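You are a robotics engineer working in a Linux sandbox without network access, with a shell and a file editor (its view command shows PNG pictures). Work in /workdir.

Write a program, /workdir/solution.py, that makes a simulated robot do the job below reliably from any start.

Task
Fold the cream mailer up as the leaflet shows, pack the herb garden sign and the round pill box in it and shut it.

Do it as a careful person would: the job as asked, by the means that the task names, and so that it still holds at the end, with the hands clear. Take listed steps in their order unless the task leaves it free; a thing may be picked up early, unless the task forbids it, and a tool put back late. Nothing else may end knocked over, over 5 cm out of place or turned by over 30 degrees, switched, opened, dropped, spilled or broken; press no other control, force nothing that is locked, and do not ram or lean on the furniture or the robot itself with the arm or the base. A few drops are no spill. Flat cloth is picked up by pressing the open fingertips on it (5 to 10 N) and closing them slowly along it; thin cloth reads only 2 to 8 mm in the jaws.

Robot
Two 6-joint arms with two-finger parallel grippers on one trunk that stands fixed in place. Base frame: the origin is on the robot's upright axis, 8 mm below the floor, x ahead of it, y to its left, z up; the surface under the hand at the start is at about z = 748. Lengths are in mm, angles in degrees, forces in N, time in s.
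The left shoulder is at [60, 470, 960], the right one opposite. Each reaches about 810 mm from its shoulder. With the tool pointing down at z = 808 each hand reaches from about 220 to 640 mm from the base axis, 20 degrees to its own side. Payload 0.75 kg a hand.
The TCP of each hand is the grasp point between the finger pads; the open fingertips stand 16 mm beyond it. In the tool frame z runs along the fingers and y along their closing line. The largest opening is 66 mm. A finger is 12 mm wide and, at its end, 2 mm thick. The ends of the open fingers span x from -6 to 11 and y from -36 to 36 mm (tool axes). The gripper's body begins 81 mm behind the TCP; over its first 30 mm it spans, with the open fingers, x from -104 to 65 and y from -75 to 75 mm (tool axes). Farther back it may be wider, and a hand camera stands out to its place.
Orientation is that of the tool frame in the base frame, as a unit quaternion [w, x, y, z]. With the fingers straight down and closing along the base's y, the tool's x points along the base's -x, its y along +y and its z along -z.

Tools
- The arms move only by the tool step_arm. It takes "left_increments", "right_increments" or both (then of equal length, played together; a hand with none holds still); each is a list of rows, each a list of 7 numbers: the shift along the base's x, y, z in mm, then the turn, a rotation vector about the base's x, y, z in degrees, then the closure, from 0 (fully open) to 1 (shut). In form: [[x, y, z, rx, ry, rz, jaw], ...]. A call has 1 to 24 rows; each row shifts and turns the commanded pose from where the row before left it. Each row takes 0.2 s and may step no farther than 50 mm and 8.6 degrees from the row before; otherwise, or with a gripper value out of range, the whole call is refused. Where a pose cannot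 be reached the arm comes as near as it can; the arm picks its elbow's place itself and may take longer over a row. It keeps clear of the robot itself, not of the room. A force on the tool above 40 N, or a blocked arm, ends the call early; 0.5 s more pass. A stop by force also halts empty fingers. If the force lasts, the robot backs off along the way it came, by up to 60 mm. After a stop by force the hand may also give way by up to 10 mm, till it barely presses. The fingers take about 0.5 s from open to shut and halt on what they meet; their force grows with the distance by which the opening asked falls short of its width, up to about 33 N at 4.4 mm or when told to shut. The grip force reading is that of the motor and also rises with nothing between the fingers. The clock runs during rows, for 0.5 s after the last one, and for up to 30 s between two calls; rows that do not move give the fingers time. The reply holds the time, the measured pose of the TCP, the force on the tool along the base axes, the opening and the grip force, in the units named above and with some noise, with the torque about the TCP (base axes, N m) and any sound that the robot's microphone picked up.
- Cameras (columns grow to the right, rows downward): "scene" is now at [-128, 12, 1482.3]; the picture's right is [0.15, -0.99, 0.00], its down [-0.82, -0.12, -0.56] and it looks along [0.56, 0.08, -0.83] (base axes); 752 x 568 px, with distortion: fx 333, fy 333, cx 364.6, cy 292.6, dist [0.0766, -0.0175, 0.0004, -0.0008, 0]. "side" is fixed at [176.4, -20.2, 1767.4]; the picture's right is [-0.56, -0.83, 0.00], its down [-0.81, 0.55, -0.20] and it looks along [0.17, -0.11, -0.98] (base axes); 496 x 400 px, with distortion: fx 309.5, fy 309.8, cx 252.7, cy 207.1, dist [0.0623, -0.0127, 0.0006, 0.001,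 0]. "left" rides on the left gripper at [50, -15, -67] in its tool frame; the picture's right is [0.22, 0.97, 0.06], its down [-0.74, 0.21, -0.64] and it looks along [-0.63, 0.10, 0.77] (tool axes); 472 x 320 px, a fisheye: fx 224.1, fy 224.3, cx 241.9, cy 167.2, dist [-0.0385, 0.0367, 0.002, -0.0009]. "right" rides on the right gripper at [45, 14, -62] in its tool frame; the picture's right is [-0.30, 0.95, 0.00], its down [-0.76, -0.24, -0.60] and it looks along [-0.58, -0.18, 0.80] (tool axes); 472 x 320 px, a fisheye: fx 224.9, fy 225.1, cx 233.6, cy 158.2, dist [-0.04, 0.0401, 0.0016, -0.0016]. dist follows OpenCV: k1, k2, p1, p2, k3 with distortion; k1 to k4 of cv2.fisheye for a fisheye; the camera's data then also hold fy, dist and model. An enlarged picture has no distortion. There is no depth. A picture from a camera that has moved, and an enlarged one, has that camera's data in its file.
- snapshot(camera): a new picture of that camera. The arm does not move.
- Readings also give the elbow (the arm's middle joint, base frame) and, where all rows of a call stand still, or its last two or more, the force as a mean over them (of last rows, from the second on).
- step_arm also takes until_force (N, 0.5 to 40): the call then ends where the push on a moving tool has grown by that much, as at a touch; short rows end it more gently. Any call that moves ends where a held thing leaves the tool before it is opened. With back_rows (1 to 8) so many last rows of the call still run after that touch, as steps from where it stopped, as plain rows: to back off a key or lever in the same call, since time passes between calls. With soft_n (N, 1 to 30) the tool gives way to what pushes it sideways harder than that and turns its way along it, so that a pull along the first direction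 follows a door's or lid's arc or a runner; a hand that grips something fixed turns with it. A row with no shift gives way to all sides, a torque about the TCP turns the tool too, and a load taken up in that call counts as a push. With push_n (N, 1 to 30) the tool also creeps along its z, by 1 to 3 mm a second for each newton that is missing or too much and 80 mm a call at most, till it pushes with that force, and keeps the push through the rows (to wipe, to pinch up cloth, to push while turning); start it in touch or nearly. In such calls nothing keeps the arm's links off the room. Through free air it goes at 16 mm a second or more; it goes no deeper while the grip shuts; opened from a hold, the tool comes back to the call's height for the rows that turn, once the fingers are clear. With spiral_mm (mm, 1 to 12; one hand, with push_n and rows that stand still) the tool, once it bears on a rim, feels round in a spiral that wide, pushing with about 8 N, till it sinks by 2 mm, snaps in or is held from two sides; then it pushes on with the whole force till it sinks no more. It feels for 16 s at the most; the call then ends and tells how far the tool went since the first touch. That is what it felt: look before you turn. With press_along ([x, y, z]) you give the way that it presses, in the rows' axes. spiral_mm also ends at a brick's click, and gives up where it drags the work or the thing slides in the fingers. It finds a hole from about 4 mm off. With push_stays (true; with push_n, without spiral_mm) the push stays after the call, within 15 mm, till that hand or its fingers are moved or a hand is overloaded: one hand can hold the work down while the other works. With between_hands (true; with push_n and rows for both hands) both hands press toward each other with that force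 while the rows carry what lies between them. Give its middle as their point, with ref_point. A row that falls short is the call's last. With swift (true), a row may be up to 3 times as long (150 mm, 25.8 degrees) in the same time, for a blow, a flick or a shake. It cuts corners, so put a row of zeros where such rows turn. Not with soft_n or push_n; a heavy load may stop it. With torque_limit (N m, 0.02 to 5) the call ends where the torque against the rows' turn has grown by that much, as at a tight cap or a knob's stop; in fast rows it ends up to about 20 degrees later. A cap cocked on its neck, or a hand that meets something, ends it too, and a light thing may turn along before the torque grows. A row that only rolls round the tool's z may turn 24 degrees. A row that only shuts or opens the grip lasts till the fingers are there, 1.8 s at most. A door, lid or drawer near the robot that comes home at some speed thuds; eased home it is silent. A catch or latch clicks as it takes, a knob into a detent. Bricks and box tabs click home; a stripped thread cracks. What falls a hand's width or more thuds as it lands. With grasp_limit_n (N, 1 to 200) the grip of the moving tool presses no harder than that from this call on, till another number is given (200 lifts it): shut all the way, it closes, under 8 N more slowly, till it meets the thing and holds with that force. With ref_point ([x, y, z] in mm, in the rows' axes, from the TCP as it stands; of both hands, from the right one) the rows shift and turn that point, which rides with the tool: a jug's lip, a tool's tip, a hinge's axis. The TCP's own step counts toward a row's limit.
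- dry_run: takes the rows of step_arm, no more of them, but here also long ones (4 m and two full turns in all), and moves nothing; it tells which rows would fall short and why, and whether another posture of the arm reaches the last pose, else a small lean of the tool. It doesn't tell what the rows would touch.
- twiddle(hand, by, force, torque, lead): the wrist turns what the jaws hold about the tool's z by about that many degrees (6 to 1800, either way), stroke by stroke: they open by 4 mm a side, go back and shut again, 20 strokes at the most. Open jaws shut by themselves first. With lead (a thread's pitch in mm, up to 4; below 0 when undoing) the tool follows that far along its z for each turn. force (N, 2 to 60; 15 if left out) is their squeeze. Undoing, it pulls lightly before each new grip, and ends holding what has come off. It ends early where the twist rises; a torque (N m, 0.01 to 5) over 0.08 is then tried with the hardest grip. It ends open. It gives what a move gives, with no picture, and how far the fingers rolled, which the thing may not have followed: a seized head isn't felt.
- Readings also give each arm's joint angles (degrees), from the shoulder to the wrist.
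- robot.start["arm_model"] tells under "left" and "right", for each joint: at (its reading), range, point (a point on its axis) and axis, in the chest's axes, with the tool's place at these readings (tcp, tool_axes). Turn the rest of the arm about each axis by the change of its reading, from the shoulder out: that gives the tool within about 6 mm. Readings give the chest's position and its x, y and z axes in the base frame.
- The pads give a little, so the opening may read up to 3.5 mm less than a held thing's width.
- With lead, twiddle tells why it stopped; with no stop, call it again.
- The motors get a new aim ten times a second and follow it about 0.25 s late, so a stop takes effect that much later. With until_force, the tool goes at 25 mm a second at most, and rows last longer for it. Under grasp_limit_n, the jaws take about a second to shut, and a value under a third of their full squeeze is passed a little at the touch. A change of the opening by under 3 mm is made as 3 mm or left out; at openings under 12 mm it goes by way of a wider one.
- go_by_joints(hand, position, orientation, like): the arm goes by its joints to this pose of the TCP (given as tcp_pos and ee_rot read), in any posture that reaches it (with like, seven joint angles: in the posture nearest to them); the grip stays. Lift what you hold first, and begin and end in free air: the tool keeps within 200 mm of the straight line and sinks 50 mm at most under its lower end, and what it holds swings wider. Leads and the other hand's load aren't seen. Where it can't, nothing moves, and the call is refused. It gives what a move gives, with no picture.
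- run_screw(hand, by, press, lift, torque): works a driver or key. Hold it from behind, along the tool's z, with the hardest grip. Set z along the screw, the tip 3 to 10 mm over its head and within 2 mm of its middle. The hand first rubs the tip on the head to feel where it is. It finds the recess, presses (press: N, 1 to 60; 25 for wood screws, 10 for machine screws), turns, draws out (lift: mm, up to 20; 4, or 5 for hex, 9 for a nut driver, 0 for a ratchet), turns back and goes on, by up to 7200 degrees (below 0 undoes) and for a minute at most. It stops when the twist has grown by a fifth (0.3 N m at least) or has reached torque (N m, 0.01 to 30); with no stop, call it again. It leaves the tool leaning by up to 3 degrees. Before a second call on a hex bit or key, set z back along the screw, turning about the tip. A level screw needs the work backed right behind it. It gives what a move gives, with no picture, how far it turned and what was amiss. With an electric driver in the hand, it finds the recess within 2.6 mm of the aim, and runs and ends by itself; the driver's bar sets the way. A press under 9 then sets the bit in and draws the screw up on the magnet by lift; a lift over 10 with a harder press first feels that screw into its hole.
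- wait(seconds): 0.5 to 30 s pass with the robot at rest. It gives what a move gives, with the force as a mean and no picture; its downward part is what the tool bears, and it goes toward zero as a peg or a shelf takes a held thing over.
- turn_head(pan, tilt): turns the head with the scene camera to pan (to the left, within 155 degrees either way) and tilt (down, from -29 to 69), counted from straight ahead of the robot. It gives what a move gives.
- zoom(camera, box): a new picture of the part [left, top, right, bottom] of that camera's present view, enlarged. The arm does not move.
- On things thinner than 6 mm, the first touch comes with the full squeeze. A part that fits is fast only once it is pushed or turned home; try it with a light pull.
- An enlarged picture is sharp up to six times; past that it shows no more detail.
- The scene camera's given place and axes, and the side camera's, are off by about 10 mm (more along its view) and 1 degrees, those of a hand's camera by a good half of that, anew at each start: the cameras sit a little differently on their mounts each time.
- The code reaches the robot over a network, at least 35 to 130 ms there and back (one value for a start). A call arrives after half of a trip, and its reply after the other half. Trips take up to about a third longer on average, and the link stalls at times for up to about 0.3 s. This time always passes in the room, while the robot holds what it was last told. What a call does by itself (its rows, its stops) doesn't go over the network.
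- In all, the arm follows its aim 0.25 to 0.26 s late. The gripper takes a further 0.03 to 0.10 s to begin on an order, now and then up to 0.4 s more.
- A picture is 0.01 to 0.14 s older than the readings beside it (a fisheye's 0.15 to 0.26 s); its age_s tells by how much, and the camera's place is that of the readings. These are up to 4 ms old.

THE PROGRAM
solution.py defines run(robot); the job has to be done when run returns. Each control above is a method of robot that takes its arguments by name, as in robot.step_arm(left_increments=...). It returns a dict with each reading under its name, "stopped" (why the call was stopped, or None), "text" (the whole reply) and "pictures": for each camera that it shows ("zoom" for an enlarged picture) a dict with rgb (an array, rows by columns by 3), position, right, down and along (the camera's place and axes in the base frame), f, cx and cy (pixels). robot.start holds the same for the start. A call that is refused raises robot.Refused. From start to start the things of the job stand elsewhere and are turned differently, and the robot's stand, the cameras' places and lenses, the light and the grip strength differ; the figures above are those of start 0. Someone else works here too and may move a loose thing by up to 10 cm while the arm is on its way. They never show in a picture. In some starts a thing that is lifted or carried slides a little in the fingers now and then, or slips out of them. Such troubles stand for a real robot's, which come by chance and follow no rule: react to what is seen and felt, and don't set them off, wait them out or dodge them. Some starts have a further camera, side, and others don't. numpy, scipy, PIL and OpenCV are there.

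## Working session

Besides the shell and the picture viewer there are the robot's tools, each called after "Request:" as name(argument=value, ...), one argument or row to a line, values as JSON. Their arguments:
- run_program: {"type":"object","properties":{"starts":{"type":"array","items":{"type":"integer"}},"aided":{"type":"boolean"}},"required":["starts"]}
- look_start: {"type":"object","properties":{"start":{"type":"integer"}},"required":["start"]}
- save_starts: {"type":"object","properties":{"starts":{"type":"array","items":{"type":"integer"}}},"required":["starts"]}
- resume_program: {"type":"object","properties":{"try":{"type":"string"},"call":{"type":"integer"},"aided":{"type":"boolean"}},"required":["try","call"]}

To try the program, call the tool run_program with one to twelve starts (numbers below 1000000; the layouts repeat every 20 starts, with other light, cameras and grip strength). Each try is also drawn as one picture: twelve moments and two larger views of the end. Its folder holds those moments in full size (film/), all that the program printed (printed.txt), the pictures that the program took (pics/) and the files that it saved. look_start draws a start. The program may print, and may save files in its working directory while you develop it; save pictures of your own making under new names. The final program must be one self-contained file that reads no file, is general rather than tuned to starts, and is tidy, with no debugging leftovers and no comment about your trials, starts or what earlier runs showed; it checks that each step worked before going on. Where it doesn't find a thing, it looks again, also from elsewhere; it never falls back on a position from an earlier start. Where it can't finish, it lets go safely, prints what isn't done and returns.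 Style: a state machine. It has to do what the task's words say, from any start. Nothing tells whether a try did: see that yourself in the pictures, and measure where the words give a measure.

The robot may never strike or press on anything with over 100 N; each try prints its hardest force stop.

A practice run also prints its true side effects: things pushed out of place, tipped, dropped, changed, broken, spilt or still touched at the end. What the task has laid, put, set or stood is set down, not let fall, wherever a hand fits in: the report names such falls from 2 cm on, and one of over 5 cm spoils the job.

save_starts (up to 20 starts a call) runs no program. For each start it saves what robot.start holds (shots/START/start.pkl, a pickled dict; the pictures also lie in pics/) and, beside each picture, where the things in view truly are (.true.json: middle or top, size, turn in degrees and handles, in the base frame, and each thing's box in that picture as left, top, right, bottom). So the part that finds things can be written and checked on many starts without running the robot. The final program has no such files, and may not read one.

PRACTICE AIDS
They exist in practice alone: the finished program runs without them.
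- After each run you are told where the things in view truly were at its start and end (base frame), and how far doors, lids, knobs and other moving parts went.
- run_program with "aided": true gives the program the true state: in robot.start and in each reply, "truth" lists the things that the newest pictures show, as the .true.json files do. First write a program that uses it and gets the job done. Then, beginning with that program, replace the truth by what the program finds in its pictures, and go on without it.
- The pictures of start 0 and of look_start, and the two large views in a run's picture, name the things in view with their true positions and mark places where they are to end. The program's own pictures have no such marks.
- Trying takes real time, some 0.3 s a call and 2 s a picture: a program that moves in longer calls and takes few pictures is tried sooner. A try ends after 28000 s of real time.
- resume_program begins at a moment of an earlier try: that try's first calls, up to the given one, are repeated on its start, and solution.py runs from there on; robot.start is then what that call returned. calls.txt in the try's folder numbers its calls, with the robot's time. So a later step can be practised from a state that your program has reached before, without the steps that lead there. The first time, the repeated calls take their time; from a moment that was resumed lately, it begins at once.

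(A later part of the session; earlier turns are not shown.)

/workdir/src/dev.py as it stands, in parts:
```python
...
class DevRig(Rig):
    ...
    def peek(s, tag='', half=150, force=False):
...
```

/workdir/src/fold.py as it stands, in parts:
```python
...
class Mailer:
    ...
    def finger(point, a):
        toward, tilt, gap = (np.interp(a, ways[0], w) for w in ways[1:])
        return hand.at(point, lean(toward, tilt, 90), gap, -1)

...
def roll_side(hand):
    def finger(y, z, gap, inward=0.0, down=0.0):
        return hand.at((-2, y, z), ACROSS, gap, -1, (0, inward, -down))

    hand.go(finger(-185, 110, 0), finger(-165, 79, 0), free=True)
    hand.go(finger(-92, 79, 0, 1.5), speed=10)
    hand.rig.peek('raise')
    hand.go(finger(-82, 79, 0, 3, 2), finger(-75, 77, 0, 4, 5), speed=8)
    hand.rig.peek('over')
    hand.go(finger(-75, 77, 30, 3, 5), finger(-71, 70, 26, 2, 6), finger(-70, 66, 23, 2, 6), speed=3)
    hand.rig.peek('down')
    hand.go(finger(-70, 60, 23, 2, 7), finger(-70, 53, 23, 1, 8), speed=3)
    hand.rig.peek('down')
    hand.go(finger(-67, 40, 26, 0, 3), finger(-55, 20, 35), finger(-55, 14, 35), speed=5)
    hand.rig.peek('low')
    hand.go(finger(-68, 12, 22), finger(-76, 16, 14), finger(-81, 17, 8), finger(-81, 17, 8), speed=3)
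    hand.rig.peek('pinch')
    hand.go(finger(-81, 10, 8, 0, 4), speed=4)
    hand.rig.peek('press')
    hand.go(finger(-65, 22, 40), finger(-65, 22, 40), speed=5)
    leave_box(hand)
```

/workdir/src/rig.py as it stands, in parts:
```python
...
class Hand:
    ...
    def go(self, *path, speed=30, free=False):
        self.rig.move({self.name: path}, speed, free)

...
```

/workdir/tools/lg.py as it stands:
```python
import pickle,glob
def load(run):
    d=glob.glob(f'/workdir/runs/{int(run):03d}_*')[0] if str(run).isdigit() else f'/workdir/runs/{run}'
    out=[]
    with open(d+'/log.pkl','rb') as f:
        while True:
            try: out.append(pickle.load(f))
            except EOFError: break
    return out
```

```bash
cd /workdir && cat src/dev.py exp/seq.py src/model.py tools/mk.py tools/v.sh
```

```text
import pickle, time, json, builtins, traceback
np.set_printoptions(precision=1, suppress=True, linewidth=200)
def say(*a, **k):
    with open("out.txt", "a") as f: builtins.print(*a, file=f, **k)
def short(A):
    ab = lambda n: n.replace('left ','L').replace('right ','R').replace('front ear','fear').replace('back ear','bear')
    return " ".join("%s=%.0f" % (ab(n), a) for n, a in A.items() if abs(a) > 1.5)
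PEEK = True
class DevRig(Rig):
    def __init__(s, robot, mailer, state=None):
        s.mailer = mailer; s.T = {}; s.n = 0; s.V = {}; s.op = ''; s.skip = (); s.shown = {}
        if state is None:
            Rig.__init__(s, robot)
            s.scene = dict(robot.start['pictures']['scene'], rgb=np.zeros(robot.start['pictures']['scene']['rgb'].shape[:2] + (0,)))
        else:
            s.robot = robot; s.heard = []; s.arms = {}
            for h in HANDS: s.arms[h] = Arm.__new__(Arm); s.arms[h].__dict__.update(state[h])
            s.n, s.T, s.V, s.scene = state['n'], state['T'], state['V'], state['scene']; mailer.__dict__.update(state['mailer'])
        s.truth(robot.start)
    def truth(s, r):
        s.fresh = []
        for t in r.get("truth") or []:
            n = t["name"].replace("cream mailer ", ""); s.T[n] = t; s.fresh.append(n)
    def call(s, name, tag='', **kw):
        r = Rig.call(s, name, **kw); s.n += 1; s.truth(r)
        extra = [l for l in r["text"].split("\n") if not l.startswith(("t:", "left_", "right_", "chest", "head")) and "joints allow" not in l]
        if extra and name == 'step_arm': say("   !!", s.n, [e[:130] for e in extra])
        if 't' in r: s.V['t'] = r['t']
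        s.log(dict(r, call=name, args=kw, tag=tag or s.op))
        return r
    def log(s, rec):
        rec['n'] = s.n
        rec["state"] = dict(n=s.n, V=s.V, T=s.T, scene=s.scene, mailer=s.mailer.__dict__, **{h: s.arms[h].__dict__ for h in HANDS})
        with open("log.pkl", "ab") as f: pickle.dump(rec, f)
    def mark(s, op, *skip):
        s.op = op; s.skip = skip; say('#', s.n, 't=%.0f' % s.V.get('t', 0), op); s.log(dict(call='mark', tag=op))
    def move(s, paths, speed=30, free=False):
        if PREVIEW: s.check({h: s.rows(s.arms[h], p, speed) for h, p in paths.items()})
        Rig.move(s, paths, speed, free)
        for h in paths:
            a = s.arms[h]; m = a.miss()[:3] @ s.mailer.axes
            if np.linalg.norm(m) > 6: say('   ', s.n, h[0], 'miss', m, 'F', a.force, 'w', a.width)
    def check(s, P):
        N = max(map(len, P.values())); worst = {}; skip = set(s.skip); m = s.mailer
        for n, v in PANELS.items():
            if v[0] in skip: skip.add(n)
        for i in range(N - 1, -1, -1):
            S = {}
            for h in HANDS:
                p, R, j = P[h][min(i, len(P[h]) - 1)][:3] if h in P else (*s.arms[h].aim, s.arms[h].jaw)
                S[h] = (p, R, 66 * (1 - j))
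                if h not in P: continue
                for n, (d, part) in clearance(h, *S[h], m.origin, m.axes, m.angles, skip).items():
                    if d < (10 if n == 'slab' else 5) and d < worst.get(h[0] + ':' + n, (99,))[0]: worst[h[0] + ':' + n] = (d, part, i)
                for t in joint_trouble(h, p, R): worst.setdefault(h[0] + ':' + t.split()[0], (t, i))
            if i % 2 == 0 or i == N - 1:
                d, part = hands_gap(S['left'], S['right'])
                if d < 12 and d < worst.get('hands', (99,))[0]: worst['hands'] = (d, part, i)
        line = [f for f in traceback.extract_stack() if f.name not in ('move', 'go', 'check', 'home', 'press')][-1]
        if worst: say("   ??", line.name, SRC[line.lineno - 1].strip()[:50], '|', N, " ".join("%s%s" % (k, str(v).replace("'", "").replace(", ", ",")) for k, v in worst.items()))
    def peek(s, tag='', half=150, force=False):
        if PREVIEW or not (PEEK or force): return
        point = s.mailer.origin + s.mailer.axes @ vec(20, 0, 50); c = Camera(s.scene)
        u, v = c.project(point)[0]; H, W = c.rgb.shape[:2]
        b = half * c.f[0] / ((point - c.p) @ c.R[:, 2]); a = b * W / H
        u = np.clip(u, a, W - a); v = np.clip(v, b, H - b)
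        s.call("zoom", tag, camera='scene', box=[float(x) for x in (u - a, v - b, u + a, v + b)])
        m = s.T.get("cream mailer", {}); A = true_angles(s.T)
        new = {n: a for n, a in A.items() if abs(a - s.shown.get(n, 0)) > 1.5}; s.shown.update(new)
        say("   ==", s.n, tag, "M", m.get("centre"), m.get("yaw", 0) + 90, m.get("tilt") or '', "" if "cream mailer" in s.fresh else "(old)", short({n: a or 1.6 for n, a in new.items()}) , 'w', *[a.width for a in s.arms.values()])
    def look(s, tag='look', **expect):
        if PREVIEW:
            s.mailer.angles.update({k.replace('_', ' '): v for k, v in expect.items()}); return
        s.peek(tag, 190, True); m = s.T['cream mailer']
        s.mailer.origin[:2] = m['centre'][:2]; s.mailer.yaw = m['yaw'] + 90
        for n in ('front wall', 'back wall'):
            if n in s.fresh: ax = np.array(s.T[n]['axis']); s.mailer.yaw = np.degrees(np.arctan(-ax[0] / ax[1]))
        s.mailer.angles.update(true_angles(s.T))

CAL6={'left':[-5.06,4.11,1.83,-0.42,-0.57,0.11,1.24,-0.19,0.33,-3.3,-0.71,0.9,1.99,-0.49,3.,0.,0.,0.19,1.23,-0.05,-0.25],
'right':[8.88,2.9,-9.71,-0.82,-0.58,0.3,0.96,0.24,-0.71,-2.09,-1.94,2.07,-1.41,6.88,-2.39,0.,-0.19,0.71,1.36,0.26,0.18]}
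def setup(robot):
    m = Mailer(); g = DevRig(robot, m, STATE)
    if STATE is None:
        for h in HANDS:
            x=np.array(CAL6[h]); a=g.arms[h]; a.mount,a.offsets,a.shift,a.flex=x[:6],x[6:12],x[12:15],x[15:21]; a.aim=a.pose
        m.origin=vec(364.1,23.9,745.3); m.yaw=-0.87
    return g, Hand(g, m, 'left'), Hand(g, m, 'right')
PREVIEW = False

def run(robot):
    g,L,R=setup(robot)
    def s_align(): slide(L,R,350,-20,-15); g.look()
    def need(n,a):
        if g.mailer.angles[n]<a: raise Trouble(n)
    def s_back0(): g.skip=['back']; hold_for_lid(L); start_back_wall(L,R); g.look(back=8); need('back',3)
    def s_back1(): g.skip=['back']; raise_back_wall(L,R); g.look(back=42); need('back',30)
    def s_back(): g.skip=['back']; set_back_wall(L,R); L.home(); g.look(back=71); need('back',65)
    def s_move(): slide(L,R,390,-30,0); g.look()
    def s_front0(): g.skip=['front']; start_front_wall(L,R); g.look(front=20); need('front',6)
    def s_front(): g.skip=['front']; raise_front_wall(L,R); L.home(); g.look(front=71)
    def ears(H,O):
        O.press(0,-118,lean(90,40,90)); g.look()
        for w in ('back','front'): g.skip=[H.name+' '+w+' ear']; fold_ear(H,w); g.look(**{H.name+'_'+w+'_ear':78})
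        g.skip=[]; g.move({h.name:h.way_home(60) for h in (H,O)},40)
    def s_rears(): ears(R,L)
    def s_lears(): ears(L,R)
    def side0(H,O):
        hold_floor(O); g.look(); g.skip=[H.name+' outer']; start_side(H,O); g.look(); raise_side(H); g.look(**{H.name+'_outer':43,H.name+'_inner':25}); need(H.name+' outer',25)
    def s_rside(): side0(R,L)
    def s_walls(): g.skip=[]; leave_box(L); g.look(); g.skip=['left front ear','left back ear']; right_walls(L); g.look(front=91,back=91); need('front',82); need('back',82)
    def s_rroll(): g.skip=['right outer','right front ear','right back ear','left front ear','left back ear']; roll_side(R); L.go(L.here(),L.here((0,-20,40))); L.home(); g.look(right_outer=90,right_top=90,right_inner=90); need('right outer',85)
    def s_lside(): side0(L,R)
    def s_lroll(): g.skip=['left outer','left front ear','left back ear']; roll_side(L); leave_box(R); g.look(left_outer=90,left_top=90,left_inner=90)
    def s_end(): pass
    S={k[2:]:v for k,v in sorted(((k,v) for k,v in locals().items() if k.startswith('s_')),key=lambda kv:kv[1].__code__.co_firstlineno)}; N=list(S)
    try:
        for n in N[N.index(FIRST):N.index(LAST)+1]: g.mark(n); S[n]()
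        g.mark(N[N.index(LAST)+1])
    except Trouble as e: say('TROUBLE',e); g.peek('trouble')


# ----------------------------------------------------------------------------
# The mailer's die-cut. Its own frame: origin on the table under the middle of
# the floor, x toward the lid, y to the left, z up.
# ----------------------------------------------------------------------------

CARD = 2.8
MID = CARD / 2


def mailer_panels():
    """name: (parent, a point of the crease, the crease's axis, outline when flat)."""
    def both(half):
        return half + [(x, -y) for x, y in reversed(half)]

    notch = [(-115 + 11.3 * cosd(a), 11.3 * sind(a)) for a in (90, 60, 30, 10)]
    panels = {
        "floor": (None, (0, 0), EX, both([(-54, 88.2), (54, 88.2)])),
        "front": ("floor", (-54, 0), EY, both([(-54, 85), (-115, 85)] + notch)),
        "back": ("floor", (54, 0), -EY, both([(54, 85), (115, 85)])),
        "lid": ("back", (115, 0), -EY, both([(115, 77.2), (220, 77.2)])),
        "tuck": ("lid", (220, 0), -EY, both([(220, 71.8), (254, 71.8), (261, 70.3), (267.6, 65.8), (271.7, 59.5), (273, 52)])),
    }
    ear = [(57.5, 85), (57.5, 130), (61.5, 134), (97, 134), (111.2, 109.3), (112.7, 85)]
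    wing = [(118, 77.2), (119.5, 85.5), (122.5, 92.5), (129, 102.3), (138.5, 111.6), (151.2, 121), (162.2, 128.1),
            (194.8, 128.1), (213.2, 77.2)]
    for hand, s in SIDE.items():
        for name, parent, y0, outline in (
                ("front ear", "front", 85, [(-x, y) for x, y in ear]),
                ("back ear", "back", 85, ear),
                ("wing", "lid", 77.2, wing),
                ("outer", "floor", 88.2, [(-54, 88.2), (-55.5, 94), (-55.5, 149.2), (55.5, 149.2), (55.5, 94), (54, 88.2)]),
                ("top", hand + " outer", 149.2, [(-51.3, 149.2), (-51.2, 156), (51.2, 156), (51.3, 149.2)]),
                ("inner", hand + " top", 156, [(-51.2, 156), (-48.3, 213.7), (48.3, 213.7), (51.2, 156)])):
            panels[hand + " " + name] = (parent, (0, s * y0), s * EX, [(x, s * y) for x, y in outline])
    return {name: (parent, vec(*point, MID), axis, np.array(outline, float))
            for name, (parent, point, axis, outline) in panels.items()}


PANELS = mailer_panels()
SLOTS = [np.array([(a * 17.2, b * 79), (a * 40, b * 79), (a * 40, b * 83.7), (a * 17.2, b * 83.7)])
         for a in (1, -1) for b in (1, -1)]


def folded(angles):
    """For each panel the (R, t) that takes its flat points to where they lie at these crease angles."""
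    placed = {}
    for name, (parent, point, axis, _) in PANELS.items():
        R0, t0 = placed.get(parent, (np.eye(3), np.zeros(3)))
        R = turn(axis, angles.get(name, 0.0))
        placed[name] = (R0 @ R, R0 @ (point - R @ point) + t0)
    return placed


def edge_samples(outline, step):
    """Points along a closed outline, each with its outward normal."""
    points, normals = [], []
    area = np.sum(outline[:, 0] * np.roll(outline[:, 1], -1) - outline[:, 1] * np.roll(outline[:, 0], -1))
    for a, b in zip(outline, np.roll(outline, -1, 0)):
        n = max(1, int(round(np.linalg.norm(b - a) / step)))
        d = unit(b - a) * np.sign(area)
        for i in range(n):
            points.append(a + (b - a) * (i + 0.5) / n)
            normals.append((d[1], -d[0]))
    return np.array(points), np.array(normals)


def inside(outline, point, margin=0.0):
    return cv2.pointPolygonTest(outline.astype(np.float32), (float(point[0]), float(point[1])), True) > -margin


def blank_rim():
    """The flat blank's rim and its slots: points on the top face and their outward normals."""
    rim = []
    for name, (_, _, _, outline) in PANELS.items():
        for p, n in zip(*edge_samples(outline, 4.0)):
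            at_tab = abs(p[1]) > 212 and 15 < abs(p[0]) < 41
            if not at_tab and not any(inside(o[3], p + n * d) for o in PANELS.values() for d in (1, 4, 7)):
                rim.append((*p, CARD, *n, 0))
    for slot in SLOTS:
        rim += [(*p, CARD, *-n, 0) for p, n in zip(*edge_samples(slot, 4.0))]
    rim = np.array(rim)
    return rim[:, :3], rim[:, 3:]


RIM, RIM_NORMAL = blank_rim()
# mk.py exp/file.py first last [run]  -> solution.py running stages first..last (resuming from that run's mark)
import sys,pickle,base64,zlib
sys.path.insert(0,'/workdir/tools'); from lg import load
s=''.join(open('/workdir/src/'+f+'.py').read() for f in('core','model','arm','rig','fold','geom','dev'))
s+='\nFIRST,LAST=%r,%r\n'%tuple(sys.argv[2:4])
if len(sys.argv)>4:
    st=[r for r in load(sys.argv[4]) if r['call']=='mark' and r['tag'] in (sys.argv[2],'end')][0]['state']; print('resume call',st['n'])
    s+='\nimport base64,zlib\nSTATE=pickle.loads(zlib.decompress(base64.b64decode(%r)))\n'%base64.b64encode(zlib.compress(pickle.dumps(st)))
else: s+='\nSTATE=None\n'
s+=open(sys.argv[1]).read()
compile(s,'solution.py','exec'); open('/workdir/solution.py','w').write(s)
#!/bin/bash
# v.sh cols width [sel..] : newest run
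cd /workdir; d=$(ls -d runs/* | tail -1); grep -v "^[0-9]* go " $d/out.txt | cut -c1-200; tail -5 $d/printed.txt; python3 tools/show.py $(basename $d) "$@"
```

```bash
cd /workdir && cat src/core.py src/arm.py src/geom.py tools/tr.py tools/pv.py tools/pre.py tools/show.py
```

```text
import numpy as np
import cv2
from scipy.spatial.transform import Rotation
from scipy.optimize import least_squares
from scipy import ndimage

HANDS = ("left", "right")
SIDE = {"left": 1, "right": -1}
UPPER_ARM, FOREARM, WRIST_TO_TCP, UPPER_BEND = 305.9, 300.0, 199.8, 11.3
EX, EY, EZ = np.eye(3)


def vec(*a):
    return np.array(a, float)


def unit(v):
    v = np.asarray(v, float)
    return v / np.linalg.norm(v)


def turn(axis, degrees):
    return Rotation.from_rotvec(unit(axis) * np.radians(degrees)).as_matrix()


def rotvec(R):
    return np.degrees(Rotation.from_matrix(R).as_rotvec())


def from_rotvec(v):
    return Rotation.from_rotvec(np.radians(v)).as_matrix()


def from_quat(q):
    return Rotation.from_quat([q[1], q[2], q[3], q[0]]).as_matrix()


def sind(a):
    return np.sin(np.radians(a))


def cosd(a):
    return np.cos(np.radians(a))


def atan2d(y, x):
    return np.degrees(np.arctan2(y, x))


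def tool_axes(z, y):
    """Tool orientation with the fingers along z, closing as nearly along y as can be."""
    z = unit(z)
    y = unit(np.asarray(y, float) - z * np.dot(y, z))
    return np.column_stack([np.cross(y, z), y, z])


def arm_joints(hand, p, R):
    """Joint angles (waist, shoulder, elbow, forearm roll, wrist pitch, wrist roll) and the wrist's reach."""
    w = p - R[:, 2] * WRIST_TO_TCP - vec(60, 470 * SIDE[hand], 960)
    reach = np.linalg.norm(w)
    d = min(reach, UPPER_ARM + FOREARM - 1e-6)
    waist = atan2d(w[1], w[0])
    inner = np.degrees(np.arccos((UPPER_ARM**2 + d**2 - FOREARM**2) / (2 * UPPER_ARM * d)))
    bend = np.degrees(np.arccos((d**2 - UPPER_ARM**2 - FOREARM**2) / (2 * UPPER_ARM * FOREARM)))
    upper = atan2d(np.hypot(w[0], w[1]), w[2]) - inner
    M = (turn(EZ, waist) @ turn(EY, upper + bend)).T @ R
    pitch = np.degrees(np.arccos(np.clip(M[2, 2], -1, 1)))
    q = vec(waist, upper - UPPER_BEND, bend + UPPER_BEND, atan2d(M[1, 2], M[0, 2]), pitch, atan2d(M[2, 1], -M[2, 0]))
    return q, reach


class Camera:
    """One picture with its lens and its place."""

    def __init__(self, pic):
        self.rgb = np.asarray(pic["rgb"])
        self.p = np.array(pic["position"], float)
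        u, _, vt = np.linalg.svd(np.column_stack([pic["right"], pic["down"], pic["along"]]))
        self.R = u @ vt
        self.f = vec(pic["f"], pic.get("fy", pic["f"]))
        self.c = vec(pic["cx"], pic["cy"])
        self.dist = None if pic.get("dist") is None else np.array(pic["dist"], float)
        self.fisheye = pic.get("model") == "fisheye"

    def lens(self, q):
        """Pixels of points given in the camera's own axes."""
        q = np.atleast_2d(q)
        if self.fisheye:
            r = np.hypot(q[:, 0], q[:, 1]) + 1e-9
            t = np.arctan2(r, q[:, 2])
            t2 = np.minimum(t * t, 2.0)
            k = self.dist
            xy = q[:, :2] * (t * (1 + t2 * (k[0] + t2 * (k[1] + t2 * (k[2] + t2 * k[3])))) / r)[:, None]
        else:
            xy = q[:, :2] / np.maximum(q[:, 2:], 1e-3)
            if self.dist is not None:
                k1, k2, p1, p2, k3 = self.dist
                x, y = xy.T
                r2 = np.minimum(x * x + y * y, 3.0)
                g = 1 + r2 * (k1 + r2 * (k2 + r2 * k3))
                xy = np.column_stack([x * g + 2 * p1 * x * y + p2 * (r2 + 2 * x * x),
                                      y * g + p1 * (r2 + 2 * y * y) + 2 * p2 * x * y])
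        return xy * self.f + self.c

    def project(self, points):
        return self.lens((np.atleast_2d(points) - self.p) @ self.R)

    def own_rays(self, pixels):
        px = np.asarray(pixels, float).reshape(-1, 1, 2)
        K = np.array([[self.f[0], 0, self.c[0]], [0, self.f[1], self.c[1]], [0, 0, 1]])
        if self.fisheye:
            xy = cv2.fisheye.undistortPoints(px, K, self.dist)
        else:
            xy = cv2.undistortPoints(px, K, self.dist)
        d = np.column_stack([xy.reshape(-1, 2), np.ones(len(px))])
        return d / np.linalg.norm(d, axis=1, keepdims=True)

    def rays(self, pixels):
        return self.own_rays(pixels) @ self.R.T

    def on_level(self, pixels, z):
        d = self.rays(pixels)
        return self.p + d * ((z - self.p[2]) / d[:, 2])[:, None]


# ----------------------------------------------------------------------------
# The arms: where the hand truly is, and what to command to get it somewhere.
# ----------------------------------------------------------------------------

DOWN = tool_axes(-EZ, EY)
JOINT_PLAY = vec(0.22, 0.0, 0.46, 0.14, 0.11, 0.28)
JOINT_PLAY_PER_NM = vec(0, 0.095, 0, 0, 0, 0)
JOINT_SAG_PER_NM = vec(0, 0.17, 0.17, 0.3, 0.2, 0)
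JOINT_STIFFNESS = vec(1.25, 4.8, 3.9, 0.9, 1.7, 0.4)
JOINT_FLEX_PER_NM = vec(0, 0, 0.3, 1.5, 0, 0)


def arm_statics(hand, p, R):
    """Joint angles, the Jacobian (mm and degrees per degree) and each joint's load from gravity (N m)."""
    q, _ = arm_joints(hand, p, R)
    shoulder = vec(60, 470 * SIDE[hand], 960)
    waist = turn(EZ, q[0])
    across = waist @ EY
    elbow = shoulder + waist @ turn(EY, q[1] + UPPER_BEND) @ EZ * UPPER_ARM
    forearm = waist @ turn(EY, q[1] + q[2])
    wrist = p - R[:, 2] * WRIST_TO_TCP
    axes = np.array([EZ, across, across, forearm[:, 2], forearm @ turn(EZ, q[3]) @ EY, R[:, 2]])
    points = np.array([shoulder, shoulder, elbow, wrist, wrist, wrist])
    load = np.zeros(6)
    for centre, mass, joints in (((shoulder + elbow) / 2, 0.9, 2), ((elbow + wrist) / 2, 0.75, 3),
                                 (p - R @ vec(12, 0, 105), 0.75, 6)):
        load[:joints] += (np.cross(centre - points, -EZ * 0.00981 * mass) * axes).sum(1)[:joints]
    return q, np.vstack([np.radians(np.cross(axes, p - points).T), axes.T]), load


class Arm:
    def __init__(self, hand, reading):
        self.hand = hand
        self.offsets = np.zeros(6)
        self.flex = JOINT_FLEX_PER_NM.copy()
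        self.shift = np.zeros(3)
        self.mount = np.zeros(6)
        self.lead = np.zeros(6)
        self.bias = np.zeros(6)
        self.jaw = 0.0
        self.push = np.zeros(3)
        self.take(reading)
        self.restart()
        self.command = (self.command[0], DOWN if np.linalg.norm(rotvec(self.read[1] @ DOWN.T)) < 3 else self.command[1])

    def take(self, reading):
        self.read = (np.array(reading[self.hand + "_tcp_pos"], float), from_quat(reading[self.hand + "_ee_rot"]))
        self.force = np.array(reading[self.hand + "_contact_force"], float)
        self.width = float(reading[self.hand + "_grip_width"])

    def restart(self):
        """Go on from where the hand is, as after a stop."""
        self.aim = self.pose
        self.joints = arm_joints(self.hand, *self.read)[0]
        self.lead = np.zeros(6)
        self.command = self.command_for(*self.aim)

    def to_true(self, p, R):
        _, J, load = arm_statics(self.hand, p, R)
        e = J @ (self.offsets + self.flex * load)
        return p + e[:3] + self.shift, from_rotvec(e[3:]) @ R

    def to_read(self, p, R):
        pr, Rr = p, R
        for _ in range(2):
            pt, Rt = self.to_true(pr, Rr)
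            pr, Rr = pr + p - pt, R @ Rt.T @ Rr
        return pr, Rr

    @property
    def pose(self):
        return self.to_true(*self.read)

    def command_for(self, p, R):
        """The command that brings the hand to a true pose: it leads each joint by its friction and its sag."""
        p, R = self.to_read(p, R)
        q, J, load = arm_statics(self.hand, p, R)
        self.lead = np.clip(self.lead + ((q - self.joints + 180) % 360 - 180) / 0.06, -1, 1)
        self.joints = q
        torque = np.degrees(J[:3].T @ self.push) / 1000
        e = J @ (self.lead * (JOINT_PLAY + JOINT_PLAY_PER_NM * abs(load)) - JOINT_SAG_PER_NM * load
                 + torque / JOINT_STIFFNESS)
        return p + e[:3] - self.bias[:3], from_rotvec(e[3:]) @ R @ from_rotvec(-self.bias[3:])

    def row_to(self, p, R, jaw, push):
        self.push = push
        pc, Rc = self.command_for(p, R)
        shift, spin = pc - self.command[0], rotvec(Rc @ self.command[1].T)
        shift *= min(1, 49.5 / max(np.linalg.norm(shift), 1e-9))
        spin *= min(1, 8.5 / max(np.linalg.norm(spin), 1e-9))
        self.command = (self.command[0] + shift, from_rotvec(spin) @ self.command[1])
        self.aim, self.jaw = (p, R), jaw
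        return [float(x) for x in (*shift, *spin, jaw)]

    def miss(self):
        p, R = self.pose
        return np.r_[p - self.aim[0], rotvec(self.aim[1].T @ R)]

    def learn(self, gain=0.7):
        """After a move through free air: take up what the model of the joints leaves over."""
        self.bias += gain * self.miss()

# dev only: collision model
def _box(x,y,z): return np.array([(a,b,c) for c in z for a in x for b in y],float)
def hand_parts(hand,width):
    P={}
    for s in (1,-1):
        w=width/2
        sec=lambda z,x0,x1,t:[(x,s*y,z) for x in (x0,x1) for y in (w,w+t)]
        n='+' if s>0 else '-'
        P['tip'+n]=np.array(sec(16,-1,9,2.5)+sec(-14,-12,17.5,14),float)
        P['fing'+n]=np.array(sec(-14,-12,17.5,14)+sec(-40,-22,25,23),float)
        P['root'+n]=np.array(sec(-40,-27,29,24)+sec(-78,-27,29,24),float)
    P['rail']=_box((-21,30),(-76,76),(-78,-107))
    P['body']=_box((-35,30),(-28,28),(-107,-200))
    P['arm']=_box((-75,-20),(-15,15),(-110,-140))
    P['d405']=_box((-120,-70),(-22,22),(-93,-140))
    c=vec(50,-15,-67) if hand=='left' else vec(45,14,-62)
    P['cube']=_box((-10,22),(-16,16),(6,-26))+c
    return P
def _fill(b,step=5):
    n=[max(2,int(np.linalg.norm(b[7]-b[7-k])/step)+1) for k in (4,2,1)]
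    u,v,w=[a.ravel() for a in np.meshgrid(*[np.linspace(0,1,k) for k in n],indexing='ij')]
    keep=(u%1==0)|(v%1==0)|(w%1==0); u,v,w=u[keep,None],v[keep,None],w[keep,None]
    return sum(b[4*i+2*j+k]*(u if i else 1-u)*(v if j else 1-v)*(w if k else 1-w) for i in (0,1) for j in (0,1) for k in (0,1))
_HP={}
def hand_points(hand,p,R,width):
    k=(hand,round(width))
    if k not in _HP:
        P={n:_fill(b) for n,b in hand_parts(hand,width).items()}
        _HP[k]=(np.vstack(list(P.values())),np.array([n for n,v in P.items() for _ in v]))
    pts,names=_HP[k]
    return pts@R.T+p,names
def _sdf(o):
    im=np.zeros((560,560),np.uint8); cv2.fillPoly(im,[np.int32(np.round((o+280)*8))],1,shift=3)
    return cv2.distanceTransform(1-im,cv2.DIST_L2,5)
_SDF={n:_sdf(v[3]) for n,v in PANELS.items()}
def clearance(hand,p,R,width,C,M,angles,skip=()):
    """{thing:(mm,hand part)}"""
    pts,names=hand_points(hand,p,R,width); q=(pts-C)@M; out={}
    def put(n,d): i=np.argmin(d); out[n]=(round(float(d[i])),str(names[i]))
    for n,(Rp,t) in folded(angles).items():
        if n in skip: continue
        if abs(Rp[2,2])>0.9995 and abs((Rp@vec(*PANELS[n][3].mean(0),MID)+t)[2])<4: continue
        l=(q-t)@Rp; ij=np.clip(np.round(l[:,:2]+280).astype(int),0,559)
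        put(n,np.hypot(_SDF[n][ij[:,1],ij[:,0]],np.maximum(abs(l[:,2]-MID)-MID,0)))
    put('table',np.where(np.char.startswith(names,'tip'),99,q[:,2]-CARD))
    put('slab',np.where((pts[:,0]<165)&(pts[:,2]<833),-1,np.hypot(np.maximum(pts[:,0]-165,0),np.maximum(pts[:,2]-833,0))))
    return out
def hands_gap(a,b):
    from scipy.spatial import cKDTree
    pa,na=hand_points('left',*a); pb,nb=hand_points('right',*b)
    d,j=cKDTree(pb[::3]).query(pa[::3]); i=np.argmin(d)
    return round(float(d[i])),str(na[::3][i])+'/'+str(nb[::3][j[i]])
def joint_trouble(hand,p,R):
    q,reach=arm_joints(hand,p,R); t=[]
    if reach>590: t.append('reach %d'%reach)
    if q[1]>66: t.append('shoulder %d'%q[1])
    if not 14<q[4]<121: t.append('pitch %d'%q[4])
    if abs(q[3])>168: t.append('forearm %d'%q[3])
    if abs(q[5])>168: t.append('roll %d'%q[5])
    return t
def true_angles(T):
    A={}
    for n,t in T.items():
        if 'now' in t: A[n.replace('lid wing','wing').replace('wall top','top').replace(' wall','').replace(' flap','')]=t['now']
    return A
# tr.py RUN [from to]: tip positions in the mailer frame per call
exec(open('/workdir/tools/pre.py').read())
np.set_printoptions(precision=1)
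a,b=(int(x) for x in sys.argv[2:4]) if len(sys.argv)>2 else (0,9999)
for r in load(sys.argv[1]):
    if r['call']!='step_arm' or not a<=r['n']<=b: continue
    m=r['state']['mailer']; M=turn(EZ,m['yaw'])
    for h in HANDS:
        if h+'_increments' not in r['args']: continue
        A=Arm.__new__(Arm); A.__dict__.update(r['state'][h]); p,R=A.pose
        print(r['n'],h[0],'tip',(p+R@vec(3.5,0,16)-m['origin'])@M,'miss',A.miss()[:3]@M,'push',A.push@M,'F',A.force@M,'w',A.width,'reach %.0f'%arm_joints(h,p,R)[1])
# offline preview of solution.py (no physics)
import os,sys,pickle,numpy as np
os.chdir('/workdir/tmp')
if os.path.exists('out.txt'): os.remove('out.txt')
src=open('/workdir/solution.py').read(); G={}; exec(src,G); G['PREVIEW']=True; G['SRC']=src.split('\n')
start=pickle.load(open('/workdir/shots/6/start.pkl','rb'))
G['DevRig'].log=lambda *a:None
class Fake:
    start=start
    def step_arm(s,**k):
        r=dict(text='t:',stopped=None)
        for h,a in RIG[0][0].arms.items():
            p,R=a.to_read(*a.aim); q=G['Rotation'].from_matrix(R).as_quat()
            r.update({h+'_tcp_pos':p,h+'_ee_rot':[q[3],*q[:3]],h+'_contact_force':[0,0,0],h+'_grip_width':66*(1-a.jaw),h+'_grasp_force':0})
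        return r
RIG=[]; su=G['setup']
G['setup']=lambda r:(RIG.append(su(r)),RIG[0])[1]
G['run'](Fake())
print(''.join(l for l in open('out.txt') if '??' in l))
import sys; sys.path[:0]=['/workdir/tools']
for _f in('core','model','arm','geom'): exec(open(f'/workdir/src/{_f}.py').read())
from lg import load; from mont import mont
import pickle
np.set_printoptions(precision=2,suppress=True,linewidth=200)
# show.py run cols width [n ...]  -> tmp/m.png
import sys,cv2,numpy as np,os
sys.path.insert(0,'/workdir/tools')
from lg import load; from mont import mont
if os.path.exists('/workdir/tmp/m.png'): os.remove('/workdir/tmp/m.png')
L=load(sys.argv[1]); sel=sys.argv[4:]
ims=[]
for r in L:
    if r.get('pictures') and (not sel or str(r['n']) in sel or r['tag'] in sel):
        for k,p in r['pictures'].items():
            im=np.ascontiguousarray(p['rgb'][:,:,::-1]); im=(255*(im/255.)**0.75).astype(np.uint8); cv2.putText(im,f"{r['n']} {r['tag']}",(4,22),0,0.8,(0,255,255),2); ims.append(im)
print(len(ims)); mont(ims,'/workdir/tmp/m.png',int(sys.argv[2]),int(sys.argv[3]))
```

```bash
cd /workdir && tools/v.sh 3 520; python3 tools/tr.py 040_start6 133 150
```

```text
# 124 t=215 walls
   == 127 look M [392.0, -24.0, 747.0] 0.0   Lbear=87 Lfear=86 back=68 front=70 lid=4 Rfear=85 Router=44 Rtop=9 Rinner=17 Rbear=86 w 66.0 0.0
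   == 130 ears M [392.0, -24.0, 747.0] 0.0   front=72 w 65.5 0.0
   == 132 ears M [392.0, -24.0, 747.0] 0.0   back=91 front=85 w 19.3 0.0
   == 133 look M [392.0, -24.0, 747.0] 0.0    w 19.3 0.0
# 133 t=228 rroll
   == 136 raise M [392.0, -24.0, 747.0] 0.0   Rfear=89 Router=86 Rtop=12 Rinner=21 Rbear=89 w 19.3 0.0
   == 138 over M [392.0, -24.0, 747.0] 0.0   lid=2 Router=90 Rtop=33 Rinner=33 w 19.3 0.0
    139 r miss [-4.2  6.1  0.2] F [-2.4 -2.2  6.8] w 23.6
   == 140 down M [392.0, -24.0, 747.0] 0.0   Router=87 Rtop=62 Rinner=34 w 19.2 23.6
    141 r miss [-3.8 10.7 11. ] F [-2.  -0.5 19.2] w 23.6
   == 142 down M [392.0, -24.0, 747.0] 0.0   Router=90 Rtop=91 Rinner=18 w 19.2 23.6
   !! 143 ['stops so far: 1, the hardest at 41 N', 'stopped in row 6 (right hand): the force on the tool passed its limit at 41 N (the readings are from after the stop); the commande']
TROUBLE stopped in row 6 (right hand): the force on the tool passed its limit at 41 N (the readings are from after the stop); the commanded pose is now the measured one
   == 144 trouble M [392.0, -24.0, 747.0] 0.0   Lfear=88 Rfear=91 Rtop=84 Rbear=92 w 20.6 31.6
9
134 r tip [  -0.5 -167.7   78.2] miss [ 1.4 -2.7 -0.8] push [0. 0. 0.] F [-3.1 -4.1  2.7] w 0.0 reach 390
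135 r tip [ -3.8 -88.   79.8] miss [-1.8  3.9  0.8] push [0.  1.5 0. ] F [-2.3 -3.4  0.7] w 0.0 reach 448
137 r tip [ -4.3 -74.1  74.1] miss [-2.3  0.9 -2.8] push [ 0.  4. -5.] F [-1.5 -7.7  3.9] w 0.0 reach 460
139 r tip [ -6.2 -75.2  66.3] miss [-4.2  6.1  0.2] push [ 0.  2. -6.] F [-2.4 -2.2  6.8] w 23.6 reach 455
141 r tip [ -5.6 -70.3  64.1] miss [-3.8 10.7 11. ] push [ 0.  1. -8.] F [-2.  -0.5 19.2] w 23.6 reach 454
143 r tip [ -4.9 -64.   64.9] miss [-3.3  7.9 50.6] push [0. 0. 0.] F [-1.1  1.   4.6] w 31.6 reach 456
```

```bash
cd /workdir && python3 tools/show.py 040_start6 3 640 133 136 138 140 142 144
```

```text
6
```

View /workdir/tmp/m.png

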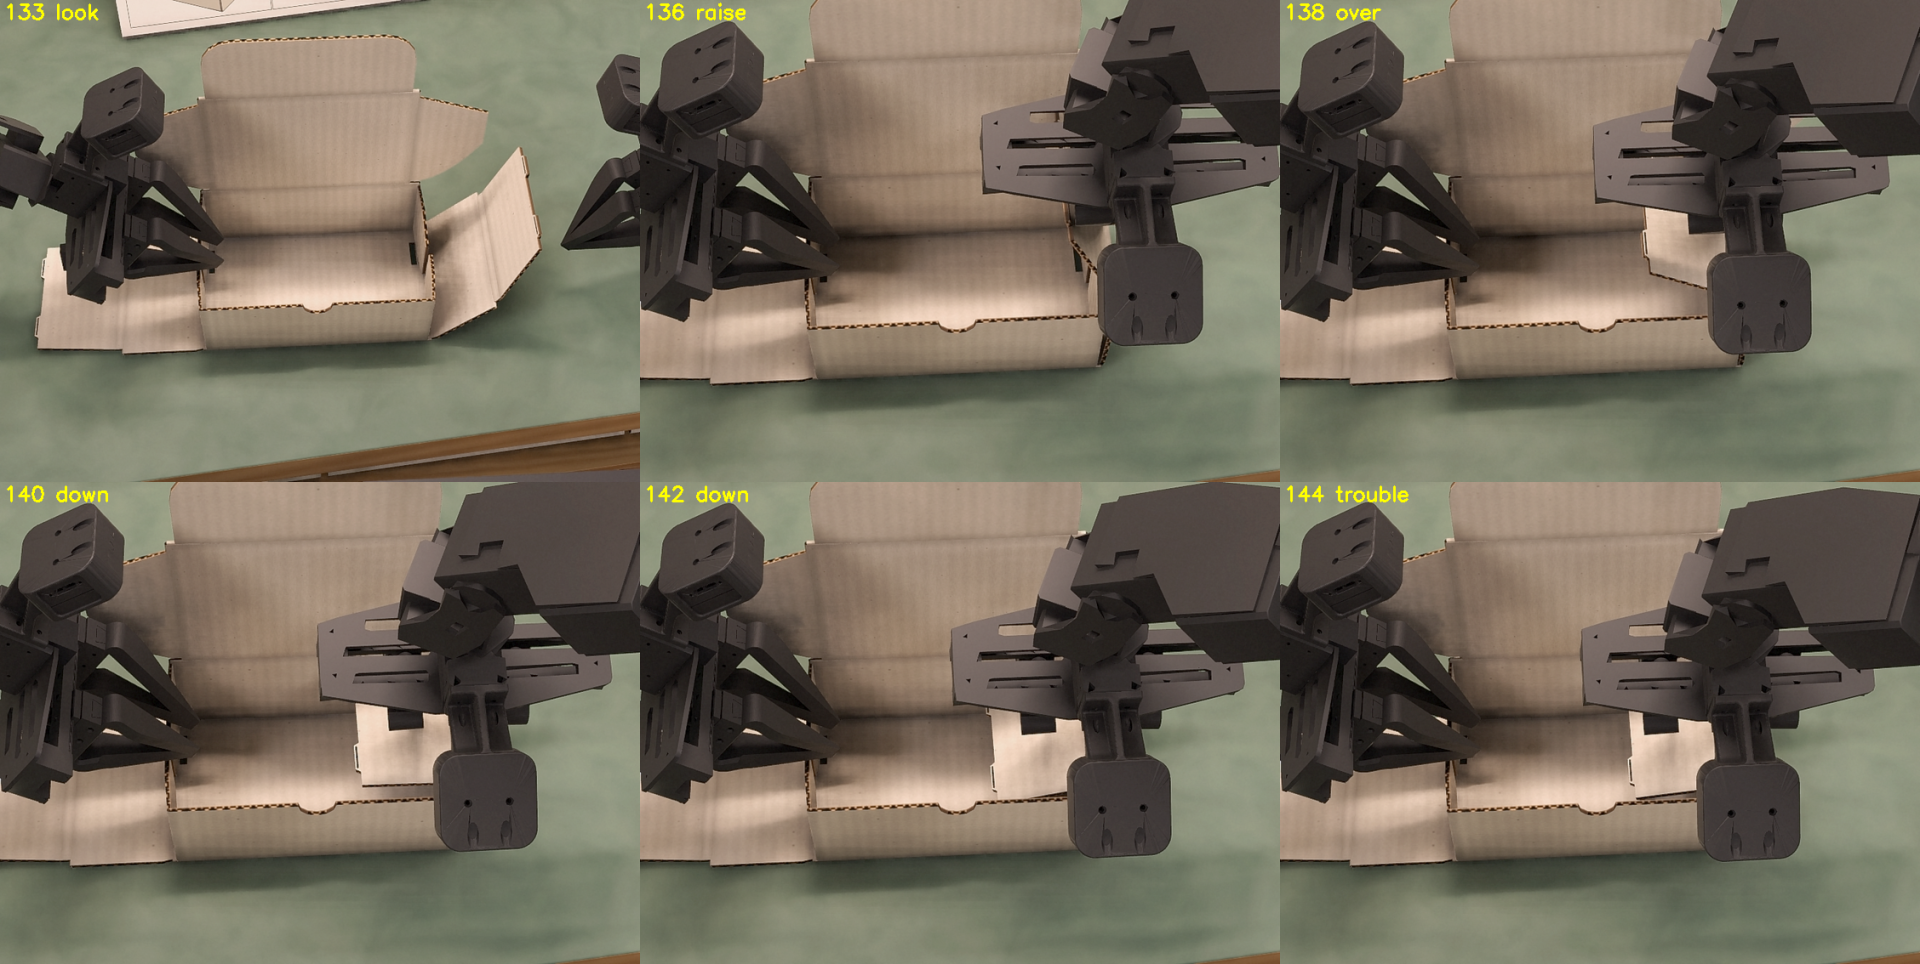

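```bash
cd /workdir && python3 - <<'E'
s=open('src/fold.py').read()
a=s.index("    hand.go(finger(-75, 77, 30, 3, 5)"); b=s.index("    hand.go(finger(-68, 12, 22)")
s=s[:a]+'''    hand.go(finger(-75, 77, 40, 3, 5), finger(-72, 70, 40, 1, 6), finger(-71, 66, 40, 0, 6), speed=4)
    hand.rig.peek('down')
    hand.go(finger(-71, 60, 40, -1, 7), finger(-71, 53, 40, -2, 7), speed=3)
    hand.rig.peek('down')
    hand.go(finger(-67, 40, 40, -2, 3), finger(-55, 20, 42), finger(-55, 14, 40), speed=5)
    hand.rig.peek('low')
'''+s[b:]
open('src/fold.py','w').write(s)
E
python3 tools/mk.py exp/seq.py rroll lroll 040_start6 && python3 tools/pv.py
```

```text
resume call 133
   ?? s_rroll def s_rroll(): g.skip=['right outer','right front  | 5 l:left wing(3,rail,2)
```

Request:
resume_program(
  try="runs/040_start6",
  call=133,
  aided=true,
)

```text
start 6: the program ran to its end; ended at 258 s after 22 calls; force stops 0; side effects: none; picture: runs/041_start6/film.png
truly, at the start (base frame, mm): cream mailer middle [364.0, 24.0, 747.0], turned -91.0 degrees; herb garden sign middle [541.0, -395.0, 753.0], turned -17.0 degrees; cream mailer inside top [368.0, 24.0, 748.0], turned -91.0 degrees; round pill box middle [308.0, 338.0, 753.0], turned 50.0 degrees; cream mailer left wall top middle [366.0, 177.0, 747.0], turned to 0.0 degrees (shut 90.0, open 0.0); cream mailer left outer wall middle [366.0, 143.0, 747.0], turned to -0.0 degrees (shut 90.0, open 0.0); cream mailer left inner wall middle [367.0, 210.0, 747.0], turned to 0.0 degrees (shut 90.0, open 0.0); cream mailer left back ear middle [449.0, 131.0, 747.0], turned to 0.0 degrees (shut 90.0, open 0.0); cream mailer left front ear middle [283.0, 134.0, 747.0], turned to -0.0 degrees (shut 90.0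, open 0.0); cream mailer left lid wing middle [533.0, 121.0, 747.0], turned to 0.0 degrees (shut 90.0, open 0.0); cream mailer back wall middle [449.0, 23.0, 747.0], turned to -0.0 degrees (shut 90.0, open 0.0); cream mailer front wall middle [280.0, 25.0, 747.0], turned to 0.0 degrees (shut 90.0, open 0.0); cream mailer lid middle [532.0, 21.0, 747.0], turned to -0.0 degrees (shut 90.0, open 0.0); cream mailer right front ear middle [279.0, -84.0, 747.0], turned to -0.0 degrees (shut 90.0, open 0.0); cream mailer right outer wall middle [362.0, -95.0, 747.0], turned to -0.0 degrees (shut 90.0, open 0.0); cream mailer right wall top middle [362.0, -129.0, 747.0], turned to 0.0 degrees (shut 90.0, open 0.0)
truly, at the end (base frame, mm): cream mailer middle [392.0, -23.0, 747.0], turned -90.0 degrees; herb garden sign middle [541.0, -395.0, 753.0], turned -17.0 degrees; cream mailer inside top [396.0, -23.0, 748.0], turned -90.0 degrees; round pill box middle [308.0, 338.0, 753.0], turned 50.0 degrees; cream mailer left inner wall middle [392.0, 163.0, 748.0], turned to 1.1 degrees (shut 90.0, open 0.0); cream mailer right wall top middle [392.0, -151.0, 796.0], turned to 39.7 degrees (shut 90.0, open 0.0); cream mailer right inner wall middle [392.0, -125.0, 815.0], turned to 60.6 degrees (shut 90.0, open 0.0); cream mailer left lid wing middle [472.0, 77.0, 857.0], turned to 0.2 degrees (shut 90.0, open 0.0); cream mailer right lid wing middle [473.0, -122.0, 857.0], turned to -0.6 degrees (shut 90.0, open 0.0); cream mailer left wall top middle [392.0, 130.0, 747.0], turned to 0.2 degrees (shut 90.0, open 0.0); cream mailer right outer wall middle [392.0, -131.0, 770.0], turned to 49.2 degrees (shut 90.0, open 0.0); cream mailer left outer wall middle [392.0, 96.0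, 747.0], turned to 0.4 degrees (shut 90.0, open 0.0); cream mailer left front ear middle [354.0, 65.0, 781.0], turned to 83.6 degrees (shut 90.0, open 0.0); cream mailer left back ear middle [430.0, 64.0, 781.0], turned to 85.9 degrees (shut 90.0, open 0.0); cream mailer right front ear middle [354.0, -110.0, 781.0], turned to 85.3 degrees (shut 90.0, open 0.0); cream mailer right back ear middle [430.0, -109.0, 781.0], turned to 86.2 degrees (shut 90.0, open 0.0)
truly, parts that move: cream mailer left wall top turns from 90 (shut) to 0 (open) degrees: 0 at the start, 0 to 0.2 on the way, 0.2 at the end; cream mailer left outer wall turns from 90 (shut) to 0 (open) degrees: -0 at the start, -0 to 0.4 on the way, 0.4 at the end; cream mailer left inner wall turns from 90 (shut) to 0 (open) degrees: 0 at the start, 0 to 1.1 on the way, 1.1 at the end; cream mailer left back ear turns from 90 (shut) to 0 (open) degrees: 0 at the start, 0 to 88.6 on the way, 85.9 at the end; cream mailer left front ear turns from 90 (shut) to 0 (open) degrees: -0 at the start, -0 to 88.4 on the way, 83.6 at the end; cream mailer left lid wing turns from 90 (shut) to 0 (open) degrees: 0 at the start, 0 to 0.2 on the way, 0.2 at the end; cream mailer back wall turns from 90 (shut) to 0 (open) degrees: -0 at the start, -0 to 91.2 on the way, 75.5 at the end; cream mailer front wall turns from 90 (shut) to 0 (open) degrees: 0 at the start, 0 to 85.6 on the way, 75.6 at the end
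```

```bash
cd /workdir && tools/v.sh 3 520 >/tmp/o; cat /tmp/o; python3 tools/tr.py 041_start6 133 160
```

```text
# 133 t=228 rroll
   == 136 raise M [392.0, -24.0, 747.0] 0.0   Lbear=87 Lfear=87 back=91 front=85 lid=2 Rfear=89 Router=86 Rtop=12 Rinner=21 Rbear=89 w 19.3 0.0
   == 138 over M [392.0, -24.0, 747.0] 0.0   Router=90 Rtop=32 Rinner=33 w 19.3 0.0
    139 r miss [-4.3  5.  -1.8] F [ 0.4 -1.8  3. ] w 40.4
   == 140 down M [392.0, -24.0, 747.0] 0.0   Router=82 Rtop=66 Rinner=38 w 19.2 40.4
   == 142 down M [392.0, -24.0, 747.0] 0.0   Router=85 Rtop=57 Rinner=80 w 19.1 40.6
   == 144 low M [392.0, -24.0, 747.0] 0.0   Router=88 Rtop=74 Rinner=78 w 19.1 40.4
   == 146 pinch M [392.0, -23.0, 747.0] 0.0   Lbear=88 Lfear=88 Router=90 Rtop=69 Rinner=111 w 19.2 8.7
   == 148 press M [392.0, -23.0, 747.0] 0.0    w 19.2 8.8
   == 154 look M [392.0, -23.0, 747.0] 0.0   Lbear=86 Lfear=84 back=76 front=76 Rfear=85 Router=49 Rtop=40 Rinner=61 Rbear=86 w 21.1 65.8
TROUBLE right outer
   == 155 trouble M [392.0, -23.0, 747.0] 0.0    w 21.1 65.8
9
134 r tip [  -0.5 -167.6   78.5] miss [ 1.5 -2.6 -0.5] push [0. 0. 0.] F [-3.5 -3.4  2.3] w 0.0 reach 390
135 r tip [ -4.1 -88.4  79.8] miss [-2.1  3.5  0.8] push [0.  1.5 0. ] F [-2.4 -2.9  0.8] w 0.0 reach 448
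137 r tip [ -4.1 -74.4  74.4] miss [-2.   0.7 -2.5] push [ 0.  4. -5.] F [-2.3 -6.8  3.4] w 0.0 reach 461
139 r tip [ -6.4 -85.9  64.2] miss [-4.3  5.  -1.8] push [ 0.  0. -6.] F [ 0.4 -1.8  3. ] w 40.4 reach 447
141 r tip [ -5.6 -88.6  52.4] miss [-3.6  2.4 -0.6] push [ 0. -2. -7.] F [0.8 2.1 7.3] w 40.6 reach 444
143 r tip [ -3.1 -71.8  15.5] miss [-1.1  3.2  1.5] push [0. 0. 0.] F [-1.  -1.4  1.3] w 40.4 reach 457
145 r tip [ -2.3 -82.   14.9] miss [-0.3  3.  -2.1] push [0. 0. 0.] F [ 3.9  6.5 -5.1] w 8.7 reach 449
147 r tip [ -1.8 -82.3  13.5] miss [0.1 2.6 3.4] push [ 0.  0. -4.] F [-1.5  0.  12.4] w 8.8 reach 447
149 r tip [ -3.5 -83.1  22. ] miss [-1.5  1.9  0. ] push [0. 0. 0.] F [ 0.5  0.7 -1.9] w 39.8 reach 448
150 r tip [ -26.7 -197.1  118.7] miss [-1.7  2.8 -1.2] push [0. 0. 0.] F [ 2.2  1.7 -1.1] w 65.8 reach 362
151 r tip [ -10.2 -249.5  149.8] miss [-0.3  0.6 -0.2] push [0. 0. 0.] F [ 3.   1.5 -0.2] w 65.8 reach 373
152 l tip [ 1.2 94.3 84.7] miss [ 1.2  2.1 -2.4] push [0. 0. 0.] F [ 2.  -1.  -2.4] w 21.1 reach 406
153 l tip [ -8.5 250.  146.5] miss [ 1.6  0.  -3.5] push [0. 0. 0.] F [ 2.2 -1.8 -1.8] w 21.1 reach 391
```

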